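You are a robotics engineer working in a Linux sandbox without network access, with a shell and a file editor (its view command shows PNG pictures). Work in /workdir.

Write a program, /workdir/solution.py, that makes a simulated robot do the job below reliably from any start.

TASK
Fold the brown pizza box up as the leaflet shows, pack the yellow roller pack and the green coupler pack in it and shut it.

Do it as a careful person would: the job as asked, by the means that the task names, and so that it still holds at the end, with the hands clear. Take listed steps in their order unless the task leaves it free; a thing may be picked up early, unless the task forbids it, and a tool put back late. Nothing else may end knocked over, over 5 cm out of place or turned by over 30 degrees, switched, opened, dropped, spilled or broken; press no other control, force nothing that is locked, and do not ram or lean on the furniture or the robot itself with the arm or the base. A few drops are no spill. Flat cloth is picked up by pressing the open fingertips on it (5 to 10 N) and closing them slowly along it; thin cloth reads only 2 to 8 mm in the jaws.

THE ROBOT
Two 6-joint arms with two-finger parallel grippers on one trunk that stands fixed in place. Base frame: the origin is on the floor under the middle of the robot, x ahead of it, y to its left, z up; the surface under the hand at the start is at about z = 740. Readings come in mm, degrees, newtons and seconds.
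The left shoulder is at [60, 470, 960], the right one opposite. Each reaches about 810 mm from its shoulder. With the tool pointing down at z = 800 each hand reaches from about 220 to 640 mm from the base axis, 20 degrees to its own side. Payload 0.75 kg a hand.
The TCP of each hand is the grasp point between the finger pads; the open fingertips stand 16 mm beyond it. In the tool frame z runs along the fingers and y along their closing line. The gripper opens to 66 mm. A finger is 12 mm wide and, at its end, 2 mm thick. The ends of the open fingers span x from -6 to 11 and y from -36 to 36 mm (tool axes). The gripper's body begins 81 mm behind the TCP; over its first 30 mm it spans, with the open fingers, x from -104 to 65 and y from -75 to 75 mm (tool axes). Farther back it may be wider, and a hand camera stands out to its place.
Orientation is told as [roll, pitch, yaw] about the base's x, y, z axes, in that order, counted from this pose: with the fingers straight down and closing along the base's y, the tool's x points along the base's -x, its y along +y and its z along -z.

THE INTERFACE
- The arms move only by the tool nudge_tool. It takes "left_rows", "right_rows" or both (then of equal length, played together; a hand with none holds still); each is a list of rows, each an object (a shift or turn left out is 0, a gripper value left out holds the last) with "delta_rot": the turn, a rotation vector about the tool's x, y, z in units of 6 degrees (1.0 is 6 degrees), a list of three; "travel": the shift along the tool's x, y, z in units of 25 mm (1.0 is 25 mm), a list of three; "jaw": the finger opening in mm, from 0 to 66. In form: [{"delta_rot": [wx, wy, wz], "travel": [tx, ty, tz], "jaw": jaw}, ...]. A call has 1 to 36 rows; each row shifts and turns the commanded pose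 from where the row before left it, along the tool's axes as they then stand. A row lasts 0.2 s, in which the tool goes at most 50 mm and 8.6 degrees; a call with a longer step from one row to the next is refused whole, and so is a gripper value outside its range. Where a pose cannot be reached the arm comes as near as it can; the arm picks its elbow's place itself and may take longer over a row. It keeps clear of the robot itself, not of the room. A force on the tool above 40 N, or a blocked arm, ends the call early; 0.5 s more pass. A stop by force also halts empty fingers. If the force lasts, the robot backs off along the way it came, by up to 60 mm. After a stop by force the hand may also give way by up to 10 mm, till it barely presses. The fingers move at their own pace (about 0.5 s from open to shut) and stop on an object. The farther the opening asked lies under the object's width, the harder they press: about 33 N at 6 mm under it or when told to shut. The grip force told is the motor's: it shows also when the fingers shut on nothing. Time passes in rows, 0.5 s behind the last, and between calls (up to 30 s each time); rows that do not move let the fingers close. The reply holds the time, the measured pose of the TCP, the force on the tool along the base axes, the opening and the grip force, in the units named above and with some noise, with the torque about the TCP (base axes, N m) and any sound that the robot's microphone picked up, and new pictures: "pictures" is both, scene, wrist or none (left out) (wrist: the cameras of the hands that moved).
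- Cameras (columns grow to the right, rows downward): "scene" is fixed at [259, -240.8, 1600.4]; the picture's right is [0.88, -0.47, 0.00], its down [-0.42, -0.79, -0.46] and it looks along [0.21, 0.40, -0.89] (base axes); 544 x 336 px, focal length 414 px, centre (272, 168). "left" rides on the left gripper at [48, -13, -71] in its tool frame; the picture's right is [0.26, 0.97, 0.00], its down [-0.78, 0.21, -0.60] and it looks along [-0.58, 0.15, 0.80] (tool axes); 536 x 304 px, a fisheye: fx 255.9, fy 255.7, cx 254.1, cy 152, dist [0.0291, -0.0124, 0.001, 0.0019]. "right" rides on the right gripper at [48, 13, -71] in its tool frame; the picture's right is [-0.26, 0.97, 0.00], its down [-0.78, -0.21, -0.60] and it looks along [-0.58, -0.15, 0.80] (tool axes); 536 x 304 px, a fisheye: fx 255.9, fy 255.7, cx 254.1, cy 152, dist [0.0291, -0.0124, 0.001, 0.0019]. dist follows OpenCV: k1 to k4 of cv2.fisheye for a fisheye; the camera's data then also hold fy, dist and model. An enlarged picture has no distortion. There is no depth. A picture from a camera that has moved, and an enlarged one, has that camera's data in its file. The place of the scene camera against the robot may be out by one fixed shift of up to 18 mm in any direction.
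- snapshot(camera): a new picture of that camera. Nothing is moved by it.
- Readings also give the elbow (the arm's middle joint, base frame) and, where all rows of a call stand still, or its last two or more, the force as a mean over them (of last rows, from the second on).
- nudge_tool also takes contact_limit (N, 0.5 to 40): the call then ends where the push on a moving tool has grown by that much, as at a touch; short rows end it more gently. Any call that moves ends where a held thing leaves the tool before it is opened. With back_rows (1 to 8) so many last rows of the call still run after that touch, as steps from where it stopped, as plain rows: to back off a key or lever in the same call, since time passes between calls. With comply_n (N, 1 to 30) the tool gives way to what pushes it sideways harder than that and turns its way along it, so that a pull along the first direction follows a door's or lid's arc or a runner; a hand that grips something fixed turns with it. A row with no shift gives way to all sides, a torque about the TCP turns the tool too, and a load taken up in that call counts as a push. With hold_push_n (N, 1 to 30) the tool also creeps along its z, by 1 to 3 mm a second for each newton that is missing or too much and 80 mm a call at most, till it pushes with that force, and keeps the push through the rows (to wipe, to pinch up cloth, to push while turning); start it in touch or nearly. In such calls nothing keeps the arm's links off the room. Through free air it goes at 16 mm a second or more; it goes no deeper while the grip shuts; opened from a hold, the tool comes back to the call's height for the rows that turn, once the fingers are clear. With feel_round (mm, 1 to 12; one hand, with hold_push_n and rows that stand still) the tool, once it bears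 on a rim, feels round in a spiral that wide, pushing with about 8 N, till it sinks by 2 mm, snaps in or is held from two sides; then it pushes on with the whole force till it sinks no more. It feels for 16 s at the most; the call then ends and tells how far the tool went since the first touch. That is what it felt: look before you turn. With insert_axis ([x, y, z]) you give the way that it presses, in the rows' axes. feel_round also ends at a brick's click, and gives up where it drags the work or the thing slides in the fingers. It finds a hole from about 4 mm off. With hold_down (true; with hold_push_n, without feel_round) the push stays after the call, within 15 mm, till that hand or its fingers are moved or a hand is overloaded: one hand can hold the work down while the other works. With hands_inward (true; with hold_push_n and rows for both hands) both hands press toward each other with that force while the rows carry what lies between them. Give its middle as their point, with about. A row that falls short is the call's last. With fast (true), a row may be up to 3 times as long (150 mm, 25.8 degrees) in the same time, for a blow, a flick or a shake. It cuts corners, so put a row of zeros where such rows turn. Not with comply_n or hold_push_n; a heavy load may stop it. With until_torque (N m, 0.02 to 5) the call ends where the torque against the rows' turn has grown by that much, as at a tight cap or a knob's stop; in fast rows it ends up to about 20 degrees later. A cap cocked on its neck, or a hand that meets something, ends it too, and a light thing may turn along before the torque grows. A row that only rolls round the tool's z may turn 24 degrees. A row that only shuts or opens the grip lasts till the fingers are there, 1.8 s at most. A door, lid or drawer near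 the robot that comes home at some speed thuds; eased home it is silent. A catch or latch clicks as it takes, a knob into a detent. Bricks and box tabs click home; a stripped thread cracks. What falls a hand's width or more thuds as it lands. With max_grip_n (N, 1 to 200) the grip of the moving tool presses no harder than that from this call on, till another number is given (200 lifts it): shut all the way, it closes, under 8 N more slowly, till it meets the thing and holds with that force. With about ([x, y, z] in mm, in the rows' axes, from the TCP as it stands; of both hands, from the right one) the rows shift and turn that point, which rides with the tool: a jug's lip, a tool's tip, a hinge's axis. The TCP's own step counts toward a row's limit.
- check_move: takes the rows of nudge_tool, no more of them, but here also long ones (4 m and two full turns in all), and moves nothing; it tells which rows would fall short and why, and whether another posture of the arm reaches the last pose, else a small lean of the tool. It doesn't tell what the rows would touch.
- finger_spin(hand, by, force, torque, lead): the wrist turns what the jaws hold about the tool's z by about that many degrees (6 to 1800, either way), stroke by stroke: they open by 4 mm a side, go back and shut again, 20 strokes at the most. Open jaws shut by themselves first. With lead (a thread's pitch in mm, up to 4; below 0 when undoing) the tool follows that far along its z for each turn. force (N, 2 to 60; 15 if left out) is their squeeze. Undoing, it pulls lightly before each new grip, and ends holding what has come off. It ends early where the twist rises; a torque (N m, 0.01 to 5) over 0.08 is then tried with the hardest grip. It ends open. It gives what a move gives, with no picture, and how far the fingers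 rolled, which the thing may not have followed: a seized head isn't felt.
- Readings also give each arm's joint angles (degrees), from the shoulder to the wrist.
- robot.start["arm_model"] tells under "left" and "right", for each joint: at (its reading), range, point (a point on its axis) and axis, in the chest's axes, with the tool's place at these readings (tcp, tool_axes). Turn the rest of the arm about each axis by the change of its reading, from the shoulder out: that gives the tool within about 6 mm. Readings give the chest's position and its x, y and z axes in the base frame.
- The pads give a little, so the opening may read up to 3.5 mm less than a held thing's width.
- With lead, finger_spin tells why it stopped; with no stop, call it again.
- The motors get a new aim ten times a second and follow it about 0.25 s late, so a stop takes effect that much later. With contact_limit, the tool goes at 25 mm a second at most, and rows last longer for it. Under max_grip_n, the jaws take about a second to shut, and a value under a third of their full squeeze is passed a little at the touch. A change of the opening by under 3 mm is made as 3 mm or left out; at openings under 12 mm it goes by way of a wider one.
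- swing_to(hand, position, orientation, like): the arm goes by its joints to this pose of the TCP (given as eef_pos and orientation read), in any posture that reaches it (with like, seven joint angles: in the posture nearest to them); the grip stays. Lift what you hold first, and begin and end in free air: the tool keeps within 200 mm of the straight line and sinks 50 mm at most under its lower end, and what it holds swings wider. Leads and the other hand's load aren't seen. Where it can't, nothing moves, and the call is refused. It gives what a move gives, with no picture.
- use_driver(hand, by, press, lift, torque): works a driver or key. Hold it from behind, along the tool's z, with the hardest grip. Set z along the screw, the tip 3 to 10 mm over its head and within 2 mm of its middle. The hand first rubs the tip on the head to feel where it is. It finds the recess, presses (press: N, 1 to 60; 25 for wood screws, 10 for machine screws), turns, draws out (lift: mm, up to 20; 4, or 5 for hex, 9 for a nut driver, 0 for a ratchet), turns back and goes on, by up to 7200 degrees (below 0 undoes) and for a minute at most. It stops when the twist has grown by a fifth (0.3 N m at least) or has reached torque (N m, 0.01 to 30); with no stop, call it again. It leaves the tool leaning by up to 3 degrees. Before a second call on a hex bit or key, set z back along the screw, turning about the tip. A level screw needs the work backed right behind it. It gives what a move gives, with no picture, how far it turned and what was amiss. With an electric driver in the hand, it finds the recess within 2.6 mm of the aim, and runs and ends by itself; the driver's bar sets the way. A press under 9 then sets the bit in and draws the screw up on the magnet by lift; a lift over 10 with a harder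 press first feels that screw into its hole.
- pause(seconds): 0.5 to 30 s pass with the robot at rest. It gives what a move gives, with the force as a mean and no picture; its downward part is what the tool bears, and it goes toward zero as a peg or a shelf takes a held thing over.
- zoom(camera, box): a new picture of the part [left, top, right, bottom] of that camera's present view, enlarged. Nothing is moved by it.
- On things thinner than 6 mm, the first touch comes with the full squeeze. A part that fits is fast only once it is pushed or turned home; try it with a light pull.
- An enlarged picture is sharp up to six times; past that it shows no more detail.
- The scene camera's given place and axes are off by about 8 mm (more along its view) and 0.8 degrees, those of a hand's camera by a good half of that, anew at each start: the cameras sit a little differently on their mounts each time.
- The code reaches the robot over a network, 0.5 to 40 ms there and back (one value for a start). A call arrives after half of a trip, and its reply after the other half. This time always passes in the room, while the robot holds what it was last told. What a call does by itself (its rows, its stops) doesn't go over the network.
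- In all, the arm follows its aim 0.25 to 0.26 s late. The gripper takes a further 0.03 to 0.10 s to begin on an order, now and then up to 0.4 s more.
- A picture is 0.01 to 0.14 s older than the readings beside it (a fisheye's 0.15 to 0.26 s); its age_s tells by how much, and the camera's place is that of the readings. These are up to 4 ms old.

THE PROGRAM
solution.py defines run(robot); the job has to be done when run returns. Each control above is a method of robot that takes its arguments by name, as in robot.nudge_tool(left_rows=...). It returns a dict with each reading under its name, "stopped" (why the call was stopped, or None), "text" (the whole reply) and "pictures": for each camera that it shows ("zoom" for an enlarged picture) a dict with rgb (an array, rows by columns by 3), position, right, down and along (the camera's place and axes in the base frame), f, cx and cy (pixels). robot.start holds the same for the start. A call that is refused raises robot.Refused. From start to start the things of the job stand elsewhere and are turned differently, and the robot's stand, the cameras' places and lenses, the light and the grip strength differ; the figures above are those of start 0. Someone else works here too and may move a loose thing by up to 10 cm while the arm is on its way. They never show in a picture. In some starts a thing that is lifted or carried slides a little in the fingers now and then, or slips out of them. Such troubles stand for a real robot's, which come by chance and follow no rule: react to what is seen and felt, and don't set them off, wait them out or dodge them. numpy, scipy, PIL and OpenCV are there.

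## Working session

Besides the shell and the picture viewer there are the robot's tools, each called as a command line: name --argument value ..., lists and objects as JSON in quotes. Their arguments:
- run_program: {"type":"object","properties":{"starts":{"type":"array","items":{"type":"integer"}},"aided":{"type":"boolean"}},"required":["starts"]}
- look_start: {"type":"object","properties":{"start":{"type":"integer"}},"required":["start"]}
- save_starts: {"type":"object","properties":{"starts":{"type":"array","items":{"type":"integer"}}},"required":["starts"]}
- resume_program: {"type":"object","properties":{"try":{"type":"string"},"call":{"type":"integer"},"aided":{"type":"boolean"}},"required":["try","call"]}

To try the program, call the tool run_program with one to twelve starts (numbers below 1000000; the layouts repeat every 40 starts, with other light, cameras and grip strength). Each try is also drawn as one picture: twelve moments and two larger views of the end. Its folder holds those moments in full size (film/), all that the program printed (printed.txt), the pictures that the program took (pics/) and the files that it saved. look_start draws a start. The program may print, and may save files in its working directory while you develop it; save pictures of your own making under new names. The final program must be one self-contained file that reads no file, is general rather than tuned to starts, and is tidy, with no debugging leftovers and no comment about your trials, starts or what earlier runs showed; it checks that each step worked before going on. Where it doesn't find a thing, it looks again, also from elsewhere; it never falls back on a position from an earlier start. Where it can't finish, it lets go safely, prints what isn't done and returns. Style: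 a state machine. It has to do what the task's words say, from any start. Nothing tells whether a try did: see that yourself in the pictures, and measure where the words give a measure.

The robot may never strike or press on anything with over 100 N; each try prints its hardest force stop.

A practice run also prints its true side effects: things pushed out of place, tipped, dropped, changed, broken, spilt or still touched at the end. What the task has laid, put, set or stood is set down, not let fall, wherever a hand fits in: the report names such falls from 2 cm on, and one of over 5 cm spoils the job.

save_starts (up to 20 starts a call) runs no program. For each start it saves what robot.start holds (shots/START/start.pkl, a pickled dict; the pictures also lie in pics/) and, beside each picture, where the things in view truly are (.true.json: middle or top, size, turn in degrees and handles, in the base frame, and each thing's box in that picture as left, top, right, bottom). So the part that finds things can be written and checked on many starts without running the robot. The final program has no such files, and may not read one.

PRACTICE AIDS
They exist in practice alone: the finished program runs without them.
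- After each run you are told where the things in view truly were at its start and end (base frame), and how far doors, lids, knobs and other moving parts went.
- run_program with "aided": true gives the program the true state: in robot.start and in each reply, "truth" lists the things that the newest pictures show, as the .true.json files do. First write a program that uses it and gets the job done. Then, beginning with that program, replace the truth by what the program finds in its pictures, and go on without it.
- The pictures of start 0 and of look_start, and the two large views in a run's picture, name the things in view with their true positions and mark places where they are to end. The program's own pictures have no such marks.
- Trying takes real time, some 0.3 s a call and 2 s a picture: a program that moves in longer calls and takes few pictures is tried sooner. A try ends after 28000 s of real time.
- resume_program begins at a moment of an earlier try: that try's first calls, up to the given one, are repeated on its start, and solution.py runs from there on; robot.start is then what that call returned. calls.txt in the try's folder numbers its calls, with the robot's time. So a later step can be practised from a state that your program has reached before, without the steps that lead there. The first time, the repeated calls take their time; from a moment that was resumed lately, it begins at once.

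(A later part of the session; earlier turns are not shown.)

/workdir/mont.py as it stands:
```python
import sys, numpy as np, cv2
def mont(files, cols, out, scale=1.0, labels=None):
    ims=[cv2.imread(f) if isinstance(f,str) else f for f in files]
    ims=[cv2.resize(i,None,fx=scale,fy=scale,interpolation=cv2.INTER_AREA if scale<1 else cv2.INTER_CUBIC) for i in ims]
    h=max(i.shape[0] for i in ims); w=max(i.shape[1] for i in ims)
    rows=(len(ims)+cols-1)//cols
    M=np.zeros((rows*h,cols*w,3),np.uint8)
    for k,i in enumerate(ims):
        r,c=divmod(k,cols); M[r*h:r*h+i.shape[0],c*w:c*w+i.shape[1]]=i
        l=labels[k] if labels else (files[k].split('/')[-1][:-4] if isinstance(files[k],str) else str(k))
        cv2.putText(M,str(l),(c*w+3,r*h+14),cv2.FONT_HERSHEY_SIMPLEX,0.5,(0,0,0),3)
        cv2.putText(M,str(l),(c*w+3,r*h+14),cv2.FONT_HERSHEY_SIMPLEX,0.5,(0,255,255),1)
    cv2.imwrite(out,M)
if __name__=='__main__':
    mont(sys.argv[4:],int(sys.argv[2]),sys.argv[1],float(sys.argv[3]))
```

run_program --starts '[16,29,10,23]' --aided true

```text
start 16: the program ran to its end; ended at 571 s after 380 calls; force stops 0; side effects: none; picture: runs/081_start16/film.png
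truly, at the start (base frame, mm): brown pizza box middle [275.0, 159.0, 742.0], turned -33.0 degrees; yellow roller pack middle [414.0, -170.0, 757.0], turned 92.0 degrees; brown pizza box inside top [276.0, 160.0, 743.0], turned -33.0 degrees; green coupler pack middle [304.0, -175.0, 757.0], turned 92.0 degrees; brown pizza box back wall middle [334.0, 249.0, 742.0], turned to 0.1 degrees (shut 90.0, open 0.0); brown pizza box right back ear middle [432.0, 184.0, 742.0], turned to 0.0 degrees (shut 90.0, open 0.0); brown pizza box right side middle [374.0, 94.0, 742.0], turned to -0.0 degrees (shut 90.0, open 0.0); brown pizza box lid middle [391.0, 335.0, 743.0], turned to 0.8 degrees (shut 90.0, open 0.0); brown pizza box right lid wing middle [482.0, 279.0, 743.0], turned to -0.0 degrees (shut 90.0, open 0.0); brown pizza box left back ear middle [235.0, 313.0, 741.0], turned to 0.0 degrees (shut 90.0, open 0.0); small plywood board middle [359.0, -172.0, 744.0], turned 92.0 degrees; brown pizza box left side middle [176.0, 224.0, 742.0], turned to -0.0 degrees (shut 90.0, open 0.0); brown pizza box front wall middle [215.0, 68.0, 742.0], turned to -0.0 degrees (shut 90.0, open 0.0); brown pizza box right front ear middle [314.0, 4.0, 742.0], turned to 0.0 degrees (shut 90.0, open 0.0); brown pizza box left lid wing middle [303.0, 397.0, 743.0], turned to -0.0 degrees (shut 90.0, open 0.0); brown pizza box wall top middle [199.0, 43.0, 742.0], turned to 0.0 degrees (shut 90.0, open 0.0)
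truly, at the end (base frame, mm): brown pizza box middle [299.0, 146.0, 742.0], turned -24.0 degrees; yellow roller pack middle [414.0, -170.0, 757.0], turned 92.0 degrees; brown pizza box inside top [299.0, 147.0, 743.0], turned -24.0 degrees; green coupler pack middle [304.0, -175.0, 757.0], turned 92.0 degrees; cross coupler middle [445.0, -335.0, 753.0], turned -45.0 degrees; small plywood board middle [359.0, -172.0, 744.0], turned 92.0 degrees; teal gear motor middle [445.0, -436.0, 758.0], turned -90.0 degrees; nylon spacer middle [540.0, -330.0, 758.0], turned -90.0 degrees; nylon spacer middle [540.0, -360.0, 758.0], turned -90.0 degrees; pin rack middle [540.0, -375.0, 747.0], turned -90.0 degrees; roller post middle [615.0, -308.0, 760.0], turned -90.0 degrees; brown pizza box lid flap middle [426.0, 428.0, 743.0], turned to 1.2 degrees (shut 90.0, open 0.0); roller post middle [615.0, -356.0, 760.0], turned -90.0 degrees; brown pizza box left lid wing middle [289.0, 385.0, 742.0], turned to -0.0 degrees (shut 90.0, open 0.0); brown pizza box right front ear middle [362.0, -1.0, 742.0], turned to 0.0 degrees (shut 90.0, open 0.0); brown pizza box inner wall middle [230.0, -7.0, 742.0], turned to 0.2 degrees (shut 90.0, open 0.0)
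truly, parts that move: brown pizza box back wall turns from 90 (shut) to 0 (open) degrees: 0.1 at the start, 0 to 1.4 on the way, 0.1 at the end; brown pizza box right back ear turns from 90 (shut) to 0 (open) degrees: 0 at the start, 0 to 0.1 on the way, 0.1 at the end; brown pizza box right side turns from 90 (shut) to 0 (open) degrees: -0 at the start, -0 to 0.1 on the way, 0.1 at the end; brown pizza box lid turns from 90 (shut) to 0 (open) degrees: 0.8 at the start, -0.8 to 0.8 on the way, 0.3 at the end; brown pizza box right lid wing turns from 90 (shut) to 0 (open) degrees: -0 at the start, -0.2 to -0 on the way, -0.2 at the end; brown pizza box left back ear turns from 90 (shut) to 0 (open) degrees: 0 at the start, 0 to 0.1 on the way, 0.1 at the end; brown pizza box left side turns from 90 (shut) to 0 (open) degrees: -0 at the start, -0 to -0 on the way, 0 at the end; brown pizza box front wall turns from 90 (shut) to 0 (open) degrees: -0 at the start, -0 to 0.4 on the way, -0 at the end

start 29: the program ran to its end; ended at 490 s after 308 calls; force stops 1, the hardest at 40 N; side effects: none; picture: runs/081_start29/film.png
truly, at the start (base frame, mm): brown pizza box middle [358.0, 205.0, 742.0], turned -13.0 degrees; yellow roller pack middle [314.0, -142.0, 757.0], turned -113.0 degrees; brown pizza box inside top [358.0, 207.0, 743.0], turned -13.0 degrees; green coupler pack middle [415.0, -185.0, 757.0], turned -113.0 degrees; small plywood board middle [364.0, -164.0, 744.0], turned -113.0 degrees; brown pizza box right back ear middle [497.0, 283.0, 742.0], turned to -0.0 degrees (shut 90.0, open 0.0); brown pizza box back wall middle [382.0, 310.0, 742.0], turned to 0.1 degrees (shut 90.0, open 0.0); brown pizza box right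 lid wing middle [510.0, 390.0, 742.0], turned to 0.0 degrees (shut 90.0, open 0.0); brown pizza box lid middle [405.0, 411.0, 742.0], turned to 0.0 degrees (shut 90.0, open 0.0); brown pizza box inner wall middle [320.0, 42.0, 742.0], turned to 0.0 degrees (shut 90.0, open 0.0); brown pizza box right side middle [473.0, 179.0, 742.0], turned to -0.0 degrees (shut 90.0, open 0.0); brown pizza box wall top middle [327.0, 70.0, 742.0], turned to 0.0 degrees (shut 90.0, open 0.0); brown pizza box front wall middle [333.0, 99.0, 742.0], turned to -0.0 degrees (shut 90.0, open 0.0); purple cloth middle [602.0, 462.0, 756.0], its own corners [[618.0, 584.0, 741.0], [665.0, 459.0, 741.0], [532.0, 389.0, 740.0], [514.0, 417.0, 740.0]], 26% lying open; brown pizza box right front ear middle [449.0, 74.0, 742.0], turned to -0.0 degrees (shut 90.0, open 0.0); brown pizza box left back ear middle [266.0, 336.0, 742.0], turned to -0.0 degrees (shut 90.0, open 0.0)
truly, at the end (base frame, mm): brown pizza box middle [338.0, 188.0, 742.0], turned -11.0 degrees; yellow roller pack middle [314.0, -142.0, 757.0], turned -113.0 degrees; brown pizza box inside top [338.0, 190.0, 743.0], turned -11.0 degrees; green coupler pack middle [415.0, -185.0, 757.0], turned -113.0 degrees; cross coupler middle [495.0, -335.0, 753.0], turned -45.0 degrees; teal gear motor middle [495.0, -436.0, 758.0], turned -90.0 degrees; small plywood board middle [364.0, -164.0, 744.0], turned -113.0 degrees; brown pizza box lid flap middle [397.0, 492.0, 742.0], turned to 0.1 degrees (shut 90.0, open 0.0); nylon spacer middle [590.0, -330.0, 758.0], turned -90.0 degrees; nylon spacer middle [590.0, -360.0, 758.0], turned -90.0 degrees; brown pizza box left lid wing middle [274.0, 419.0, 742.0], turned to -0.0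 degrees (shut 90.0, open 0.0); brass thumb nut middle [590.0, -390.0, 754.0], turned -90.0 degrees; pin rack middle [590.0, -375.0, 747.0], turned -90.0 degrees; brass thumb nut middle [590.0, -420.0, 754.0], turned -90.0 degrees; brown pizza box lid middle [378.0, 395.0, 742.0], turned to -0.0 degrees (shut 90.0, open 0.0); roller post middle [665.0, -308.0, 760.0], turned -90.0 degrees
truly, parts that move: brown pizza box right back ear turns from 90 (shut) to 0 (open) degrees: -0 at the start, -0 to -0 on the way, 0 at the end; brown pizza box back wall turns from 90 (shut) to 0 (open) degrees: 0.1 at the start, 0.1 to 1 on the way, 0.2 at the end; brown pizza box right lid wing turns from 90 (shut) to 0 (open) degrees: 0 at the start, -1.5 to 0.8 on the way, 0.8 at the end; brown pizza box lid turns from 90 (shut) to 0 (open) degrees: 0 at the start, -2.2 to 0 on the way, -0 at the end; brown pizza box inner wall turns from 90 (shut) to 0 (open) degrees: 0 at the start, 0 to 0 on the way, 0 at the end; brown pizza box right side turns from 90 (shut) to 0 (open) degrees: -0 at the start, -0 to -0 on the way, 0 at the end; brown pizza box wall top turns from 90 (shut) to 0 (open) degrees: 0 at the start, 0 to 0 on the way, 0 at the end; brown pizza box front wall turns from 90 (shut) to 0 (open) degrees: -0 at the start, -0 to 0.7 on the way, 0.3 at the end
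While finding the blank: stopped in row 2 (right hand): the force on the tool passed its limit at 40 N (the readings are from after the stop); the commanded pose is now the measured one

start 10: the program ran to its end; ended at 621 s after 382 calls; force stops 0; side effects: none; picture: runs/081_start10/film.png
truly, at the start (base frame, mm): brown pizza box middle [393.0, 93.0, 742.0], turned -14.0 degrees; yellow roller pack middle [382.0, -277.0, 757.0], turned -85.0 degrees; brown pizza box inside top [393.0, 95.0, 743.0], turned -14.0 degrees; green coupler pack middle [491.0, -267.0, 757.0], turned -85.0 degrees; small plywood board middle [436.0, -272.0, 744.0], turned -85.0 degrees; brown pizza box left side middle [278.0, 121.0, 742.0], turned to 0.0 degrees (shut 90.0, open 0.0); brown pizza box front wall middle [367.0, -12.0, 742.0], turned to -0.0 degrees (shut 90.0, open 0.0); brown pizza box left front ear middle [252.0, 17.0, 742.0], turned to 0.0 degrees (shut 90.0, open 0.0); brown pizza box back wall middle [419.0, 198.0, 742.0], turned to 0.1 degrees (shut 90.0, open 0.0); brown pizza box wall top middle [359.0, -41.0, 742.0], turned to 0.0 degrees (shut 90.0, open 0.0); brown pizza box left back ear middle [304.0, 226.0, 742.0], turned to -0.0 degrees (shut 90.0, open 0.0); brown pizza box inner wall middle [352.0, -70.0, 742.0], turned to 0.0 degrees (shut 90.0, open 0.0); brown pizza box right side middle [507.0, 64.0, 742.0], turned to -0.0 degrees (shut 90.0, open 0.0); brown pizza box right front ear middle [481.0, -40.0, 742.0], turned to -0.0 degrees (shut 90.0, open 0.0); cross coupler middle [545.0, -435.0, 753.0], turned -45.0 degrees; brown pizza box right back ear middle [533.0, 169.0, 742.0], turned to -0.0 degrees (shut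 90.0, open 0.0)
truly, at the end (base frame, mm): brown pizza box middle [377.0, 67.0, 742.0], turned -11.0 degrees; yellow roller pack middle [382.0, -277.0, 757.0], turned -85.0 degrees; brown pizza box inside top [377.0, 69.0, 743.0], turned -11.0 degrees; green coupler pack middle [491.0, -267.0, 757.0], turned -85.0 degrees; small plywood board middle [436.0, -272.0, 744.0], turned -85.0 degrees; brown pizza box inner wall middle [345.0, -98.0, 742.0], turned to 0.0 degrees (shut 90.0, open 0.0); brown pizza box left lid wing middle [313.0, 298.0, 742.0], turned to -0.0 degrees (shut 90.0, open 0.0); brown pizza box lid middle [418.0, 274.0, 742.0], turned to -0.5 degrees (shut 90.0, open 0.0); brown pizza box wall top middle [350.0, -69.0, 742.0], turned to 0.0 degrees (shut 90.0, open 0.0); brown pizza box back wall middle [398.0, 173.0, 742.0], turned to 0.7 degrees (shut 90.0, open 0.0); brown pizza box left back ear middle [282.0, 195.0, 742.0], turned to 0.0 degrees (shut 90.0, open 0.0); brown pizza box lid flap middle [437.0, 371.0, 743.0], turned to -0.0 degrees (shut 90.0, open 0.0); brown pizza box front wall middle [356.0, -39.0, 742.0], turned to 0.0 degrees (shut 90.0, open 0.0); cross coupler middle [545.0, -435.0, 753.0], turned -45.0 degrees; brown pizza box right front ear middle [472.0, -61.0, 742.0], turned to 0.4 degrees (shut 90.0, open 0.0); brown pizza box right lid wing middle [524.0, 257.0, 742.0], turned to -0.6 degrees (shut 90.0, open 0.0)
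truly, parts that move: brown pizza box left side turns from 90 (shut) to 0 (open) degrees: 0 at the start, 0 to 0.1 on the way, 0.1 at the end; brown pizza box front wall turns from 90 (shut) to 0 (open) degrees: -0 at the start, -0 to 0.3 on the way, 0 at the end; brown pizza box left front ear turns from 90 (shut) to 0 (open) degrees: 0 at the start, 0 to 0.3 on the way, 0.3 at the end; brown pizza box back wall turns from 90 (shut) to 0 (open) degrees: 0.1 at the start, 0 to 0.7 on the way, 0.7 at the end; brown pizza box wall top turns from 90 (shut) to 0 (open) degrees: 0 at the start, 0 to 0 on the way, 0 at the end; brown pizza box left back ear turns from 90 (shut) to 0 (open) degrees: -0 at the start, -0 to -0 on the way, 0 at the end; brown pizza box inner wall turns from 90 (shut) to 0 (open) degrees: 0 at the start, 0 to 0 on the way, 0 at the end; brown pizza box right side turns from 90 (shut) to 0 (open) degrees: -0 at the start, -0 to -0 on the way, 0 at the end

start 23: the program ran to its end; ended at 641 s after 381 calls; force stops 0; side effects: none; picture: runs/081_start23/film.png
truly, at the start (base frame, mm): brown pizza box middle [394.0, 51.0, 742.0], turned -2.0 degrees; yellow roller pack middle [329.0, -218.0, 757.0], turned -88.0 degrees; brown pizza box inside top [394.0, 52.0, 743.0], turned -2.0 degrees; green coupler pack middle [439.0, -215.0, 757.0], turned -88.0 degrees; brown pizza box left side middle [276.0, 54.0, 742.0], turned to 0.0 degrees (shut 90.0, open 0.0); brown pizza box front wall middle [391.0, -58.0, 742.0], turned to -0.0 degrees (shut 90.0, open 0.0); brown pizza box back wall middle [397.0, 159.0, 742.0], turned to 0.1 degrees (shut 90.0, open 0.0); brown pizza box left front ear middle [273.0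, -53.0, 742.0], turned to 0.0 degrees (shut 90.0, open 0.0); brown pizza box left back ear middle [279.0, 162.0, 742.0], turned to -0.0 degrees (shut 90.0, open 0.0); small plywood board middle [384.0, -216.0, 744.0], turned -88.0 degrees; brown pizza box wall top middle [390.0, -88.0, 742.0], turned to 0.0 degrees (shut 90.0, open 0.0); cross coupler middle [495.0, -435.0, 753.0], turned -45.0 degrees; brown pizza box right side middle [512.0, 47.0, 742.0], turned to -0.0 degrees (shut 90.0, open 0.0); brown pizza box inner wall middle [389.0, -117.0, 742.0], turned to 0.0 degrees (shut 90.0, open 0.0); brown pizza box right front ear middle [509.0, -60.0, 742.0], turned to -0.0 degrees (shut 90.0, open 0.0); brown pizza box right back ear middle [515.0, 155.0, 742.0], turned to -0.0 degrees (shut 90.0, open 0.0)
truly, at the end (base frame, mm): brown pizza box middle [367.0, 64.0, 742.0], turned -8.0 degrees; yellow roller pack middle [329.0, -218.0, 757.0], turned -88.0 degrees; brown pizza box inside top [367.0, 65.0, 743.0], turned -8.0 degrees; green coupler pack middle [439.0, -215.0, 757.0], turned -88.0 degrees; small plywood board middle [384.0, -216.0, 744.0], turned -88.0 degrees; brown pizza box inner wall middle [344.0, -102.0, 742.0], turned to 0.2 degrees (shut 90.0, open 0.0); cross coupler middle [495.0, -435.0, 753.0], turned -45.0 degrees; brown pizza box wall top middle [348.0, -73.0, 742.0], turned to 0.2 degrees (shut 90.0, open 0.0); brown pizza box front wall middle [352.0, -44.0, 742.0], turned to 0.0 degrees (shut 90.0, open 0.0); brown pizza box right front ear middle [469.0, -59.0, 742.0], turned to 0.1 degrees (shut 90.0, open 0.0); nylon spacer middle [590.0, -430.0, 758.0], turned -90.0 degrees; brown pizza box left front ear middle [235.0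, -27.0, 742.0], turned to 0.2 degrees (shut 90.0, open 0.0); nylon spacer middle [590.0, -460.0, 758.0], turned -90.0 degrees; teal gear motor middle [495.0, -536.0, 758.0], turned -90.0 degrees; brown pizza box lid flap middle [409.0, 370.0, 743.0], turned to 0.0 degrees (shut 90.0, open 0.0); pin rack middle [590.0, -475.0, 747.0], turned -90.0 degrees
truly, parts that move: brown pizza box left side turns from 90 (shut) to 0 (open) degrees: 0 at the start, 0 to 0.4 on the way, 0.3 at the end; brown pizza box front wall turns from 90 (shut) to 0 (open) degrees: -0 at the start, -0 to -0 on the way, 0 at the end; brown pizza box back wall turns from 90 (shut) to 0 (open) degrees: 0.1 at the start, 0.1 to 0.8 on the way, 0.8 at the end; brown pizza box left front ear turns from 90 (shut) to 0 (open) degrees: 0 at the start, 0 to 0.2 on the way, 0.2 at the end; brown pizza box left back ear turns from 90 (shut) to 0 (open) degrees: -0 at the start, -0 to -0 on the way, 0 at the end; brown pizza box wall top turns from 90 (shut) to 0 (open) degrees: 0 at the start, 0 to 0.2 on the way, 0.2 at the end; brown pizza box right side turns from 90 (shut) to 0 (open) degrees: -0 at the start, -0 to -0 on the way, 0 at the end; brown pizza box inner wall turns from 90 (shut) to 0 (open) degrees: 0 at the start, 0 to 0.2 on the way, 0.2 at the end
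```

```bash
cd /workdir; for s in 16 29 10 23; do echo "--- $s"; grep -v -E 'look|!' runs/081_start$s/log.txt | cut -c1-170; done; python3 mont.py view/m.png 4 0.45 $(for s in 16 29 10 23; do ls runs/081_start$s/c*.png | head -4; done)
```

```text
--- 16
== 0 prepare t 0 0
prepared [273.6 153.8 -33.4] err [-1.4 -5.2 -0.4] 12 [145, 142, 144]
== 75 free_blank t 104 136
     83 pressed l e [1 2 0] g 29.9 F 19 1.5 F [ 6.2 -0.5 18.3] K [ 4.3 -0.3 11.2] sag [-5.2  0.9 11.4]
shift right Prop  tip[ 40 -25   7] z[ 0  5 -8] y[-10   0   0] [273.6 153.8 -33.4] -> [294. 162.   0.]
     90 pressed r e [ 3 -1  0] g 66.0 F 20 1.1 F [ 5.6 13.2 13.9] K [ 9.7 24.   7.1] sag [-2.5 -6.7 11.7]
     91 shifted r e [-7 -3  0] g 66.0 F 18
== 101 prepare t 161 365
prepared [276.7 149.3 -30.8] err [-1.3 -3.7  0.2] 12 [148, 145, 150]
== 176 free_blank t 256 480
     185 pressed l e [ 0 -1  0] g 29.9 F 17 2.7 F [ 8.1 -1.5 15.4] K [ 2.4 -0.7  8.9] sag [-5.   1.1 11.4]
shift right Prop  tip[  40 -150    4] z[  0   0 -10] y[ 5 -9  0] [276.7 149.3 -30.8] -> [294. 198.   0.]
     191 pressed r e [1 0 0] g 66.0 F 24 1.6 F [ 0.2  2.2 23.8] K [ 0.2  1.9 13.8] sag [-2.3 -6.1 11.3]
     192 shifted r e [-3  3  0] g 66.0 F 24
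== 202 prepare t 312 666
prepared [295.8 145.3 -25. ] err [-1.2 -2.7  0. ] 12 [161, 164, 158]
== 277 free_blank t 407 761
     286 pressed l e [1 2 0] g 29.9 F 21 2.4 F [ 5.5 -1.4 20.5] K [ 5.  -0.6 11.4] sag [-4.8  0.9 11.4]
shift right Prop  tip[ 40 -55   6] z[  2   3 -10] y[-9  5  0] [295.8 145.3 -25. ] -> [294. 144.   0.]
     293 pressed r e [1 1 0] g 66.0 F 24 1.6 F [ 6.1 15.2 18.1] K [ 4.1 10.2 11.3] sag [-4.  -9.7 11.4]
     294 shifted r e [-12  -1  -1] g 66.0 F 23
== 304 prepare t 464 875
prepared [296.7 142.1 -24.5] err [-2.3 -3.9 -0.5] 12 [162, 163, 160]
== 379 raise_wall FW NW t 557 965
stopped
END 380  t 557 967
--- 29
== 0 prepare t 0 0
prepared [358.8 206.4 -12.7] err [0.8 1.4 0.3] 11 [201, 216, 202]
== 75 free_blank t 119 152
     84 pressed l e [-1  2  0] g 30.0 F 22 -2.3 F [ 5.9 -0.1 21. ] K [-6.7  1.2 13.6] sag [-6.6  0.6 11.4]
shift right Prop  tip[-40 -55   7] z[ 0  5 -8] y[-10   0   0] [358.8 206.4 -12.7] -> [330. 198.   0.]
     91 pressed r e [-1  0  0] g 66.0 F 31 0.3 F [10.6 21.7 18.7] K [-1.9 -2.2 15.8] sag [ -5.5 -12.   11.8]
     92 shifted r e [ 3 -6  0] g 66.0 F 19
== 102 prepare t 175 386
prepared [351.5 207.9 -13.9] err [1.5 1.9 0.1] 11 [191, 214, 205]
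== 177 free_blank t 274 505
     186 pressed l e [1 0 0] g 29.8 F 19 -3.0 F [-1.7  1.  18.9] K [ 1.6 -0.5 11.9] sag [-6.4  0.7 11.4]
shift right Prop  tip[-40 -55   7] z[ 0  5 -8] y[-10   0   0] [351.5 207.9 -13.9] -> [330. 216.   0.]
     193 pressed r e [-1 -4  0] g 65.8 F 22 -0.2 F [ 3.   8.6 19.9] K [ -7.2 -15.7  17.1] sag [ -5.  -11.4  11.7]
TROUBLE stopped in row 2 (right hand): the force on the tool passed its limit at 40 N (the readings are from after the stop); the commanded pose is now the measured one
== 205 free_blank t 330 596
     214 pressed l e [1 1 0] g 29.8 F 24 -3.0 F [-6.6  0.7 22.9] K [ 0.6  0.4 13.7] sag [-6.5  0.8 11.4]
shift right Prop  tip[-40 -55   7] z[ 0  5 -8] y[-10   0   0] [350.6 204.7 -13.7] -> [330. 198.   0.]
     221 pressed r e [ 1 -3  0] g 65.8 F 19 -0.0 F [-0.1  1.  18.5] K [19.7 44.9  9.2] sag [ -5.  -11.3  11.7]
     222 shifted r e [ 1 -7  0] g 66.0 F 17
== 232 prepare t 373 681
prepared [339.3 189.  -10.9] err [1.3 1.  0.1] 12 [189, 215, 220]
== 307 raise_wall FW NW t 475 780
stopped
END 308  t 475 782
--- 10
== 0 prepare t 0 0
prepared [395.5  97.5 -13.2] err [2.8 4.5 0.6] 14 [231, 231, 179]
== 75 free_blank t 109 146
     84 pressed l e [ 3 -1  0] g 30.0 F 25 0.9 F [12.6 -4.9 21.1] K [ 6.2 -1.5 12.5] sag [-12.8   4.2  11.2]
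shift right Prop  tip[-40 -25   6] z[  2   3 -10] y[-9  5  0] [395.5  97.5 -13.2] -> [390.  90.   0.]
     91 pressed r e [ 0 -4  1] g 65.9 F 24 0.6 F [ 6.5 15.9 16.5] K [-12.1 -26.2  14.3] sag [ -5.2 -11.1  11.4]
     92 shifted r e [  0 -10   0] g 65.9 F 15
== 102 prepare t 168 348
prepared [389.7  74.4  -9.8] err [2.7 3.4 0.8] 14 [239, 238, 186]
== 177 free_blank t 278 470
     186 pressed l e [2 0 0] g 30.0 F 22 1.4 F [11.6 -3.5 18.6] K [ 4.1 -1.1 10.5] sag [-10.1   3.3  11.3]
shift right Prop  tip[  0 -25   6] z[  3   2 -10] y[ 5 -9  0] [389.7  74.4  -9.8] -> [378.  72.   0.]
     193 pressed r e [2 0 1] g 65.6 F 20 2.7 F [ 2.5  2.2 20.2] K [ 0.3 -1.8 13.5] sag [ -5.4 -10.7  11.5]
     194 shifted r e [-2 -6  0] g 65.9 F 18
== 204 prepare t 337 590
prepared [383.7  69.  -10. ] err [2.7 4.  0.6] 14 [238, 238, 191]
== 279 free_blank t 446 694
     288 pressed l e [0 0 0] g 29.7 F 21 2.7 F [10.1 -3.2 18.5] K [ 8.6 -3.1  9.4] sag [-8.8  2.9 11.3]
shift right Prop  tip[-40 -55   4] z[  0   0 -10] y[  0 -10   0] [383.7  69.  -10. ] -> [366.  72.   0.]
     295 pressed r e [1 0 0] g 65.9 F 23 1.6 F [ 3.1  6.3 22.3] K [ 2.8  5.3 11. ] sag [ -5.9 -11.2  11.3]
     296 shifted r e [ 4 -5 -1] g 65.9 F 18
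== 306 prepare t 498 821
prepared [379.4  70.3 -10.5] err [2.4 3.3 0.8] 14 [235, 237, 190]
== 381 raise_wall FW NW t 606 918
stopped
END 382  t 606 920
--- 23
== 0 prepare t 0 0
prepared [392.   53.6  -1.2] err [-2.4  2.9  0.8] 14 [212, 220, 224]
== 75 free_blank t 121 149
     84 pressed l e [2 0 0] g 30.1 F 19 2.5 F [ 6.  -1.4 17.7] K [ 5.1 -1.6 10.3] sag [-7.4  2.8 11.3]
shift right Prop  tip[-40 -55   4] z[  0   0 -10] y[5 9 0] [392.   53.6  -1.2] -> [366.  72.   9.]
     90 pressed r e [0 0 0] g 65.6 F 25 0.8 F [ 6.4 10.7 21.3] K [ -9.8 -16.1  14.5] sag [-5.8 -9.2 11.3]
     91 shifted r e [ 5 -3  0] g 65.6 F 17
== 101 prepare t 182 424
prepared [385.3  58.   -2.6] err [-0.8  2.2  0.4] 14 [183, 227, 205]
== 176 free_blank t 296 555
     185 pressed l e [2 2 0] g 30.0 F 19 2.2 F [ 4.8 -1.  18.3] K [ 2.1 -0.6 10.6] sag [-7.3  2.7 11.3]
shift right Prop  tip[-40 -55   4] z[  0   0 -10] y[ 0 10  0] [385.3  58.   -2.6] -> [366.  54.   9.]
     192 pressed r e [0 0 0] g 65.5 F 24 0.2 F [ 5.   7.7 21.7] K [-2.1 -2.6 12.2] sag [-5.8 -9.6 11.3]
     193 shifted r e [ 1 -7  1] g 66.0 F 17
== 203 prepare t 355 674
prepared [381.4  54.8  -2.6] err [-1.8  2.   0.4] 14 [184, 230, 211]
== 278 free_blank t 468 776
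     287 pressed l e [1 2 0] g 30.0 F 21 2.0 F [ 2.  -0.4 20.7] K [ 3.  -0.9 11.7] sag [-7.   2.6 11.3]
shift right Prop  tip[-40 -55   4] z[  0   0 -10] y[ 0 10  0] [381.4  54.8  -2.6] -> [330.  54.   0.]
     294 pressed r e [ 0 -1  0] g 65.5 F 21 1.0 F [ 6.1  9.  18. ] K [-4.3 -7.4 10.3] sag [-5.4 -9.  11.3]
     295 shifted r e [-4 -4 -1] g 66.0 F 15
== 305 prepare t 528 861
prepared [364.7  64.9  -7.3] err [-2.4  1.   0.7] 14 [176, 218, 224]
== 380 raise_wall FW NW t 626 952
stopped
END 381  t 626 953
```

View /workdir/view/m.png

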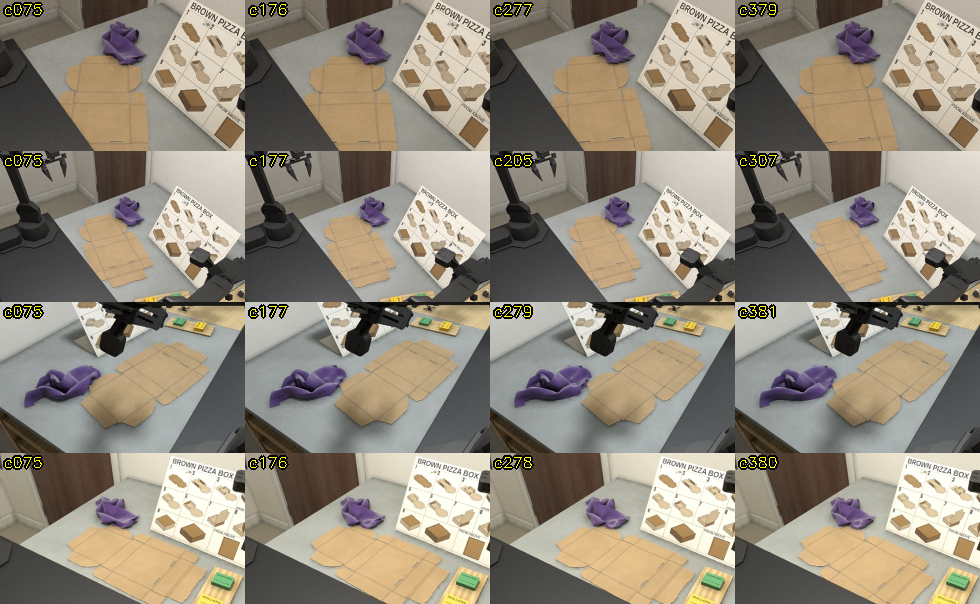

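```bash
cd /workdir && python3 - <<'EOF'
import cv2,numpy as np
rows=[]
for s,a,b,c in ((16,75,379,(290,120)),(23,75,380,(240,160)),(10,75,381,(215,185)),(29,75,307,(275,150))):
    r=[]
    for n in (a,b):
        im=cv2.imread(f'runs/081_start{s}/c{n:03d}.png'); 
        r.append(cv2.resize(im[c[1]-55:c[1]+55,c[0]-80:c[0]+80],None,fx=2,fy=2,interpolation=cv2.INTER_CUBIC))
    rows.append(np.hstack(r))
cv2.imwrite('view/m.png',np.vstack([np.hstack(rows[:2]),np.hstack(rows[2:])]))
EOF
ls runs/081_start23/ | head -30; sed -n 84,101p runs/081_start23/calls.txt | cut -c1-150
```

```text
c075.png
c176.png
c278.png
c380.png
calls.txt
film
film.png
log.txt
look_0079.pkl
look_0086.pkl
look_0097.pkl
look_0180.pkl
look_0187.pkl
look_0199.pkl
look_0282.pkl
look_0289.pkl
look_0301.pkl
mark_176.pkl
mark_278.pkl
mark_380.pkl
mark_75.pkl
pics
printed.txt
rec.pkl
solution.py
survey.pkl
84 150.0 s nudge_tool
85 156.6 s nudge_tool
86 156.6 s zoom
87 158.0 s nudge_tool
88 158.7 s nudge_tool
89 160.4 s nudge_tool
90 161.4 s nudge_tool
91 163.5 s nudge_tool
92 164.2 s nudge_tool
93 166.1 s nudge_tool
94 171.7 s nudge_tool
95 172.4 s swing_to
96 172.4 s zoom
97 172.5 s zoom
98 173.7 s nudge_tool
99 175.6 s nudge_tool
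100 181.0 s nudge_tool
101 181.7 s swing_to
```

View /workdir/view/m.png

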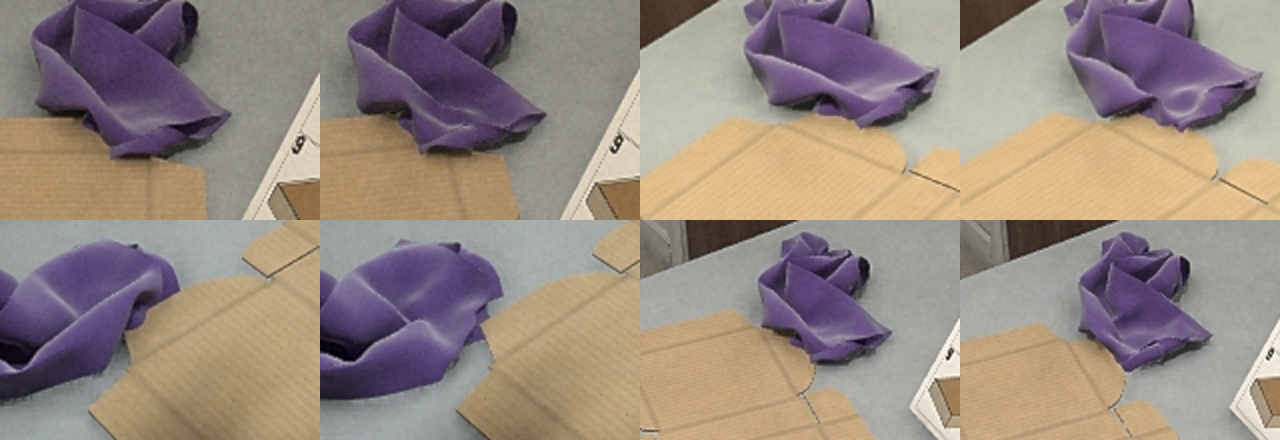

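```bash
cd /workdir && sed -n 1,323p src/b_arm.py
```

```text
# ---------------------------------------------------------------- arms

UPPER_ARM = np.array([59.55, 0.0, 300.0])
FOREARM, HAND = 300.0, 199.7
FLANGE = turn(Y, 90)
LOWEST = np.array([-170, -95, 26, -165, 18, -168])
HIGHEST = np.array([170, 67, 162, 165, 120, 168])
EASY_LOW = np.array([-170, -60, 52, -120, 33, -145])
EASY_HIGH = np.array([170, 60, 140, 120, 105, 145])
STIFFNESS = np.array([130, 265, 227, 30, 37, 10]) * RAD * 1000    # N mm for a degree
PLAY = np.array([0.04, 0.18, 0.1, 0.06, 0.05, 0.03])              # how far a link trails its motor
MOST_FELT = 29.0
OPEN = 66.0
TIP_X, TIP_Z, TIP_HALF = 4.2, 16.0, 5.8                           # the fingers' ends in the tool frame


def stretch(q):
    """How far out the wrist is from the shoulder, in metres."""
    return 0.306 * sin(q[1] + 11.2) + 0.3 * sin(q[1] + q[2])


def friction(q):
    """How far each moving joint trails its command."""
    return np.array([0.14, 0.38 + 0.95 * stretch(q), 0.36, 0.21, 0.2, 0.13])


def sag(q):
    return np.array([0, 0.15 + 2.15 * stretch(q), 0.42, 0, 0, 0])


def tip(y=0.0):
    """The middle of a finger's end, y from the tool's axis."""
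    return np.array([TIP_X, y, TIP_Z])


def tool_at(point, attitude, y=0.0):
    """The tool pose with this attitude that puts tip(y) at a point."""
    return shift(*point) @ attitude @ shift(*-tip(y))


class Arm:
    """One arm, moved in true joint angles: its calibration, sag, friction and load are fed forward."""

    def __init__(self, link, name):
        self.link, self.name = link, name
        self.side = 1 if name == "right" else -1
        self.shoulder = np.array([60.0, -470.0 * self.side, 960.0])
        self.offset = np.zeros(6)       # true joint angles less the readings
        self.camera = invert(self.reading()) @ View(link.state["pictures"][name]).told
        self.mount = np.zeros(6)        # twist of the camera from that told place
        self.blind = None               # pixels of the camera that the open fingers hide
        self.trim = np.zeros(6)
        self.drag = np.zeros(6)         # sense of each joint's last motion
        self.load = np.zeros(6)
        self.jaw = OPEN
        self.rest = None                # where the hand waits, and looks at the work from
        self.holder = None              # the arm that holds the work against this one's push
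        self.command, self.known = self.reading(), False        # the commanded pose, and whether it is sure
        self.aim = self.inverse(self.command)

    def chain(self, q):
        """The frames of the six joints and of the tool."""
        s = self.side
        frames = [shift(*self.shoulder) @ turn(Z, s * q[0])]
        for step in (turn(Y, q[1]), shift(*UPPER_ARM) @ turn(Y, q[2] - 90), shift(FOREARM) @ turn(X, s * q[3]),
                     turn(Y, q[4]), turn(X, s * q[5]), shift(HAND) @ FLANGE):
            frames.append(frames[-1] @ step)
        return frames

    def forward(self, q):
        return self.chain(q)[-1]

    def inverse(self, poses):
        """Joint angles for one or many tool poses; not a number beyond the arm's length."""
        wrist = poses[..., :3, 3] - HAND * poses[..., :3, 2] - self.shoulder
        upper, span = np.linalg.norm(UPPER_ARM), np.linalg.norm(wrist, axis=-1)
        span = np.where((span < upper + FOREARM) & (span > 50), span, np.nan)
        crook = np.arctan2(UPPER_ARM[0], UPPER_ARM[2]) / RAD
        rise = np.arccos((upper ** 2 + span ** 2 - FOREARM ** 2) / (2 * upper * span)) / RAD
        bend = np.arccos((upper ** 2 + FOREARM ** 2 - span ** 2) / (2 * upper * FOREARM)) / RAD
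        waist = np.arctan2(wrist[..., 1], wrist[..., 0]) / RAD
        lift = np.arccos(wrist[..., 2] / span) / RAD - rise - crook
        elbow = 180 - bend + crook
        pitch = lift + elbow - 90
        along = np.stack([cos(waist) * cos(pitch), sin(waist) * cos(pitch), -sin(pitch)], axis=-1)
        across = np.stack([-sin(waist), cos(waist), 0 * waist], axis=-1)
        m = np.stack([along, across, np.cross(along, across)], axis=-2) @ poses[..., :3, :3]
        return np.stack([self.side * waist, lift, elbow, self.side * np.arctan2(m[..., 1, 2], -m[..., 2, 2]) / RAD,
                         np.arccos(np.clip(m[..., 0, 2], -1, 1)) / RAD,
                         self.side * np.arctan2(m[..., 0, 1], -m[..., 0, 0]) / RAD], axis=-1)

    def strain(self, poses):
        """How awkward each series of tool poses is; infinite where the arm cannot go through it."""
        q = self.inverse(poses) - self.offset
        possible = ((q > LOWEST) & (q < HIGHEST)).all(axis=(-2, -1))
        possible &= (abs(np.diff(q, axis=-2)) < 60).all(axis=(-2, -1))
        excess = np.maximum(0, np.maximum(EASY_LOW - q, q - EASY_HIGH)).sum(axis=-1).max(axis=-1)
        return np.where(possible, excess, np.inf)

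    def leverage(self, q):
        """The matrix that takes a force and a moment about the TCP to the joints' torques."""
        frames = self.chain(q)
        axes = np.array([f[:3, k] for f, k in zip(frames, (2, 1, 1, 0, 1, 0))])
        axes[[0, 3, 5]] *= self.side
        return np.c_[np.cross(axes, frames[-1][:3, 3] - np.array([f[:3, 3] for f in frames[:6]])), axes]

    def lag(self, at=0.0):
        """From where tip(at) is to where it is aimed."""
        return apply(self.goal(), tip(at)) - apply(self.pose(), tip(at))

    def softness(self, at=0.0):
        """The matrix that takes a force at tip(at) to how far it gives way."""
        lever = self.goal()[:3, :3] @ tip(at)
        torques = np.c_[np.eye(3), np.cross(lever, np.eye(3))] @ self.leverage(self.aim).T
        return torques / STIFFNESS @ torques.T * RAD

    def reading(self):
        roll, pitch, yaw = self.link.state[self.name + "_orientation"]
        return shift(*self.link.state[self.name + "_eef_pos"]) @ turn(Z, yaw) @ turn(Y, pitch) @ turn(X, roll) @ DOWN

    def joints(self):
        """The true joint angles, from the readings."""
        read = self.inverse(self.reading())
        effort = (self.inverse(self.command) - read + sag(read)) / friction(read)
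        return read + self.offset - PLAY * np.clip(effort, -1, 1)

    def pose(self):
        return self.forward(self.joints())

    def eye(self, pose):
        return pose @ self.camera @ twist(self.mount)

    def goal(self):
        return self.forward(self.aim)

    def gap(self):
        return self.link.state[self.name + "_finger_gap"]

    def resting(self):
        return np.linalg.norm((self.goal() - self.rest)[:3, 3]) < 25

    def limbs(self):
        """Points along the arm and the hand, each with how thick they are there."""
        frames = self.chain(self.joints())
        joints, half = [frame[:3, 3] for frame in frames], self.gap() / 2
        hand = [((-85, 0, -115), (45, 0, -85), 32), ((0, -30, -105), (0, 30, -105), 40), ((0, 0, -110), (0, 0, -220), 45)]
        hand += [((4, s * (half + 2), 10), (0, s * (half + 20), -75), 20) for s in (-1, 1)]
        parts = [(a, b, 48) for a, b in zip(joints[1:4], joints[2:5])]
        parts += [(*apply(frames[-1], ends), radius) for *ends, radius in hand]
        return np.vstack([np.c_[np.linspace(a, b, 10), np.full(10, radius)] for a, b, radius in parts])

    def force(self):
        return np.array(self.link.state[self.name + "_contact_force"])

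    def anchor(self, pose):
        """Swing to a pose as it is read, which makes the commanded pose known."""
        angles = Rotation.from_matrix((pose @ DOWN)[:3, :3]).as_euler("xyz", degrees=True)
        self.link.call("swing_to", hand=self.name, position=pose[:3, 3].tolist(), orientation=angles.tolist(),
                       like=list(self.link.state[self.name + "_joint angles"]))
        self.command, self.trim, self.drag, self.load = pose, np.zeros(6), np.zeros(6), np.zeros(6)
        self.aim, self.known = self.joints(), True

    def slacken(self):
        """Take the measured pose for the commanded one, as the robot does at a stop."""
        read = self.inverse(self.reading())
        self.command, self.known = self.forward(read - 0.85 * sag(read)), False

    def feed(self, q):
        """The command for joint angles, eased where friction and load together would read too much force."""
        leverage = self.leverage(q)
        torques = (friction(q) + PLAY) * self.drag * STIFFNESS + leverage @ self.load
        felt = np.linalg.norm(np.linalg.solve(leverage, torques)[:3])
        return q - self.offset + self.trim - sag(q) + torques / STIFFNESS / max(1.0, felt / MOST_FELT)

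    def meet(self, force, point):
        """The command with which the fingertips, pressed on the work, meet the level part of a push at a point."""
        lever, level = self.goal()[:3, :3] @ tip(), -0.85 * force * (1, 1, 0)
        couple = np.clip(np.cross(point - apply(self.goal(), tip()), level)[2], -500, 500)
        total = level + self.load[2] * Z
        self.load = np.r_[total, np.cross(lever, total) + couple * Z]
        return self.feed(self.aim)

    def follow(self, path, push=(0, 0, 0), at=0.0, rest=0, **options):
        """Play a list of (true joint angles, opening), pushing at tip(at) with one force, or one for each."""
        if not np.isfinite([q for q, _ in path]).all():
            raise Failure(f"the {self.name} hand cannot reach far enough")
        targets, start = [], self.load
        for k, ((q, jaw), force) in enumerate(zip(path, np.broadcast_to(push, (len(path), 3)))):
            motion = q - self.aim
            if abs(motion).max() > 1e-3:
                self.drag = np.tanh(motion / max(0.02, 0.06 * abs(motion).max()))
            wrench = np.r_[force, np.cross(self.forward(q)[:3, :3] @ tip(at), force)]
            self.load = start + (wrench - start) * min(1.0, (k + 1) / min(2, len(path)))
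            self.aim = q
            targets.append({self: (self.feed(q), jaw)})
            if self.holder:
                targets[-1][self.holder] = self.holder.meet(self.load[:3], apply(self.goal(), tip(at))), OPEN
        self.link.send(targets + targets[-1:] * rest, **options)

    def move(self, way, mm=10.0, degrees=4.0, push=(0, 0, 0), **options):
        """Go along straight lines through poses, or (pose, opening) pairs, so far in a row."""
        way = way if isinstance(way, list) else [way]
        path, forces, pose, jaw = [], [], self.goal(), self.jaw
        for item, force in zip(way, np.broadcast_to(push, (len(way), 3))):
            end, end_jaw = item if isinstance(item, tuple) else (item, jaw)
            step = untwist(invert(pose) @ end)
            count = int(max(np.linalg.norm(step[:3]) / mm, np.linalg.norm(step[3:]) / degrees) - 1e-3) + 1
            for share in np.arange(1, count + 1) / count:
                path.append((self.inverse(blend(pose, end, share)), jaw + share * (end_jaw - jaw)))
                forces.append(force)
            pose, jaw = end, end_jaw
        self.follow(path, forces, **options)

    def grip(self, jaw, rows=3, **options):
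        self.link.send([{self: (self.inverse(self.command), jaw)}] * rows, **options)

    def settle(self, tolerance=1.0, tries=2):
        """Trim away what is left between the aim and the measured pose, in free air."""
        for _ in range(tries):
            error = self.aim - self.joints()
            miss = untwist(invert(self.pose()) @ self.goal())
            if np.linalg.norm(miss[:3]) < tolerance and np.linalg.norm(miss[3:]) < 0.4 * tolerance:
                return
            sense = np.where(abs(error) > 0.06, np.sign(error), self.drag)
            onward = sense * self.drag > 0.5
            self.trim += np.where(onward | (abs(self.drag) < 0.5), 0.8, 0.5) * error
            self.drag = np.where(onward, sense, 0.8 * sense)
            self.link.send([{self: (self.feed(self.aim), self.jaw)}])

    def touch_down(self, pose, push, at=0.0):
        """Put tip(at) down on the table in a pose; returns the shift from that pose to where it meets the table."""
        self.move(shift(z=10) @ pose, mm=20)
        self.settle()
        self.move([pose] * 3, mm=4, push=np.outer((0, 0.5, 1), -push * Z), at=at, rest=1)
        level = shift(z=np.clip(-self.lag(at)[2], -3, 5))
        self.aim = self.inverse(level @ pose)
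        return level

    def bear_down(self, push):
        """Press on what the fingertips touch; the joints wind up the way of the load."""
        self.drag = np.tanh(self.leverage(self.aim)[:, 2] * -push / STIFFNESS / 0.1)
        self.move([self.goal()] * 2, push=-push * Z)

    def raised(self, q, height):
        """The joints with the tool lifted to a height over the table, drawn in where the arm is too short."""
        pose = self.forward(q)
        if pose[2, 3] >= TABLE + height:
            return q
        pose[2, 3] = TABLE + height
        while not self.inverse(pose)[2] > 24:
            pose[:2, 3] += 3 * unit(self.shoulder[:2] - pose[:2, 3])
        return self.inverse(pose)

    def route(self, start, end, height):
        """Joint angles for each row of a way up to a height, across by the joints and down."""
        up, over = self.raised(start, height), self.raised(end, height)
        path = []
        for a, b, floor in ((start, up, 0), (up, over, height), (over, end, 0)):
            first, last = self.forward(a), self.forward(b)
            count = int(np.ceil(max(abs(b - a).max() / 7.5, np.linalg.norm((last - first)[:3, 3]) / 30) - 1e-3))
            for share in np.arange(1, count + 1) / max(count, 1):
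                path.append(self.raised(a + share * (b - a), floor) if floor else self.inverse(blend(first, last, share)))
        return path or [end]

    def travel(self, path, jaw=OPEN):
        self.trim = 0.5 * self.trim
        self.follow([(q, jaw) for q in path], rest=1)

    def go(self, pose, height):
        self.travel(self.route(self.aim, self.inverse(pose), height))


class Link:
    """The robot's controls and its latest readings."""

    def __init__(self, robot):
        self.robot, self.state, self.clicks = robot, robot.start, 0
        self.arms = [Arm(self, name) for name in ("left", "right")]

    def call(self, control, **arguments):
        try:
            reply = getattr(self.robot, control)(**arguments)
        except self.robot.Refused as refusal:
            raise Failure(f"{control} was refused: {refusal}") from refusal
        self.clicks += reply["text"].count("click")
        if "left_eef_pos" in reply:
            self.state = reply
        return reply

    def send(self, targets, **options):
        """Command a list of targets, a row each unless it is too far: for some arms, joint readings and an opening.

        Card that slides between the jaws stops a call as if it had been lost; then the remaining targets follow.
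        """
        arms = list(targets[0])
        poses, jaws, numbers = [[arm.command for arm in arms]], [None], [None]
        for number, target in enumerate(targets):
            spans = [(start, arm.forward(target[arm][0])) for start, arm in zip(poses[-1], arms)]
            sizes = np.linalg.norm([untwist(invert(start) @ end).reshape(2, 3) for start, end in spans], axis=2)
            count = int((sizes / (48, 8.4)).max()) + 1
            poses += [[blend(start, end, k / count) for start, end in spans] for k in range(1, count + 1)]
            jaws += [[float(np.clip(target[arm][1], 0, OPEN)) for arm in arms]] * count
            numbers += [number] * count
        for first in range(1, len(poses), 36):
            rows = {arm.name + "_rows": [] for arm in arms}
            for k, (a, arm) in product(range(first, min(first + 36, len(poses))), enumerate(arms)):
                step = untwist(invert(poses[k - 1][a]) @ poses[k][a])
                rows[arm.name + "_rows"].append({"travel": (step[:3] / 25).tolist(),
                                                 "delta_rot": (step[3:] / 6).tolist(), "jaw": jaws[k][a]})
            reply = self.call("nudge_tool", **rows, **options)
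            for arm, pose, jaw in zip(arms, poses[k], jaws[k]):
                arm.command, arm.jaw = pose, jaw
            if reply["stopped"]:
                for arm in self.arms:
                    arm.slacken()
                if slip := re.search(r"row (\d+).*held thing", reply["stopped"]):
                    remaining = targets[numbers[min(k, first - 1 + int(slip[1]))] + 1:]
                    return self.send(remaining, **options) if remaining else None
                for arm in self.arms:
                    arm.aim, arm.load = arm.joints(), np.zeros(6)
                raise Failure(reply["stopped"])
```

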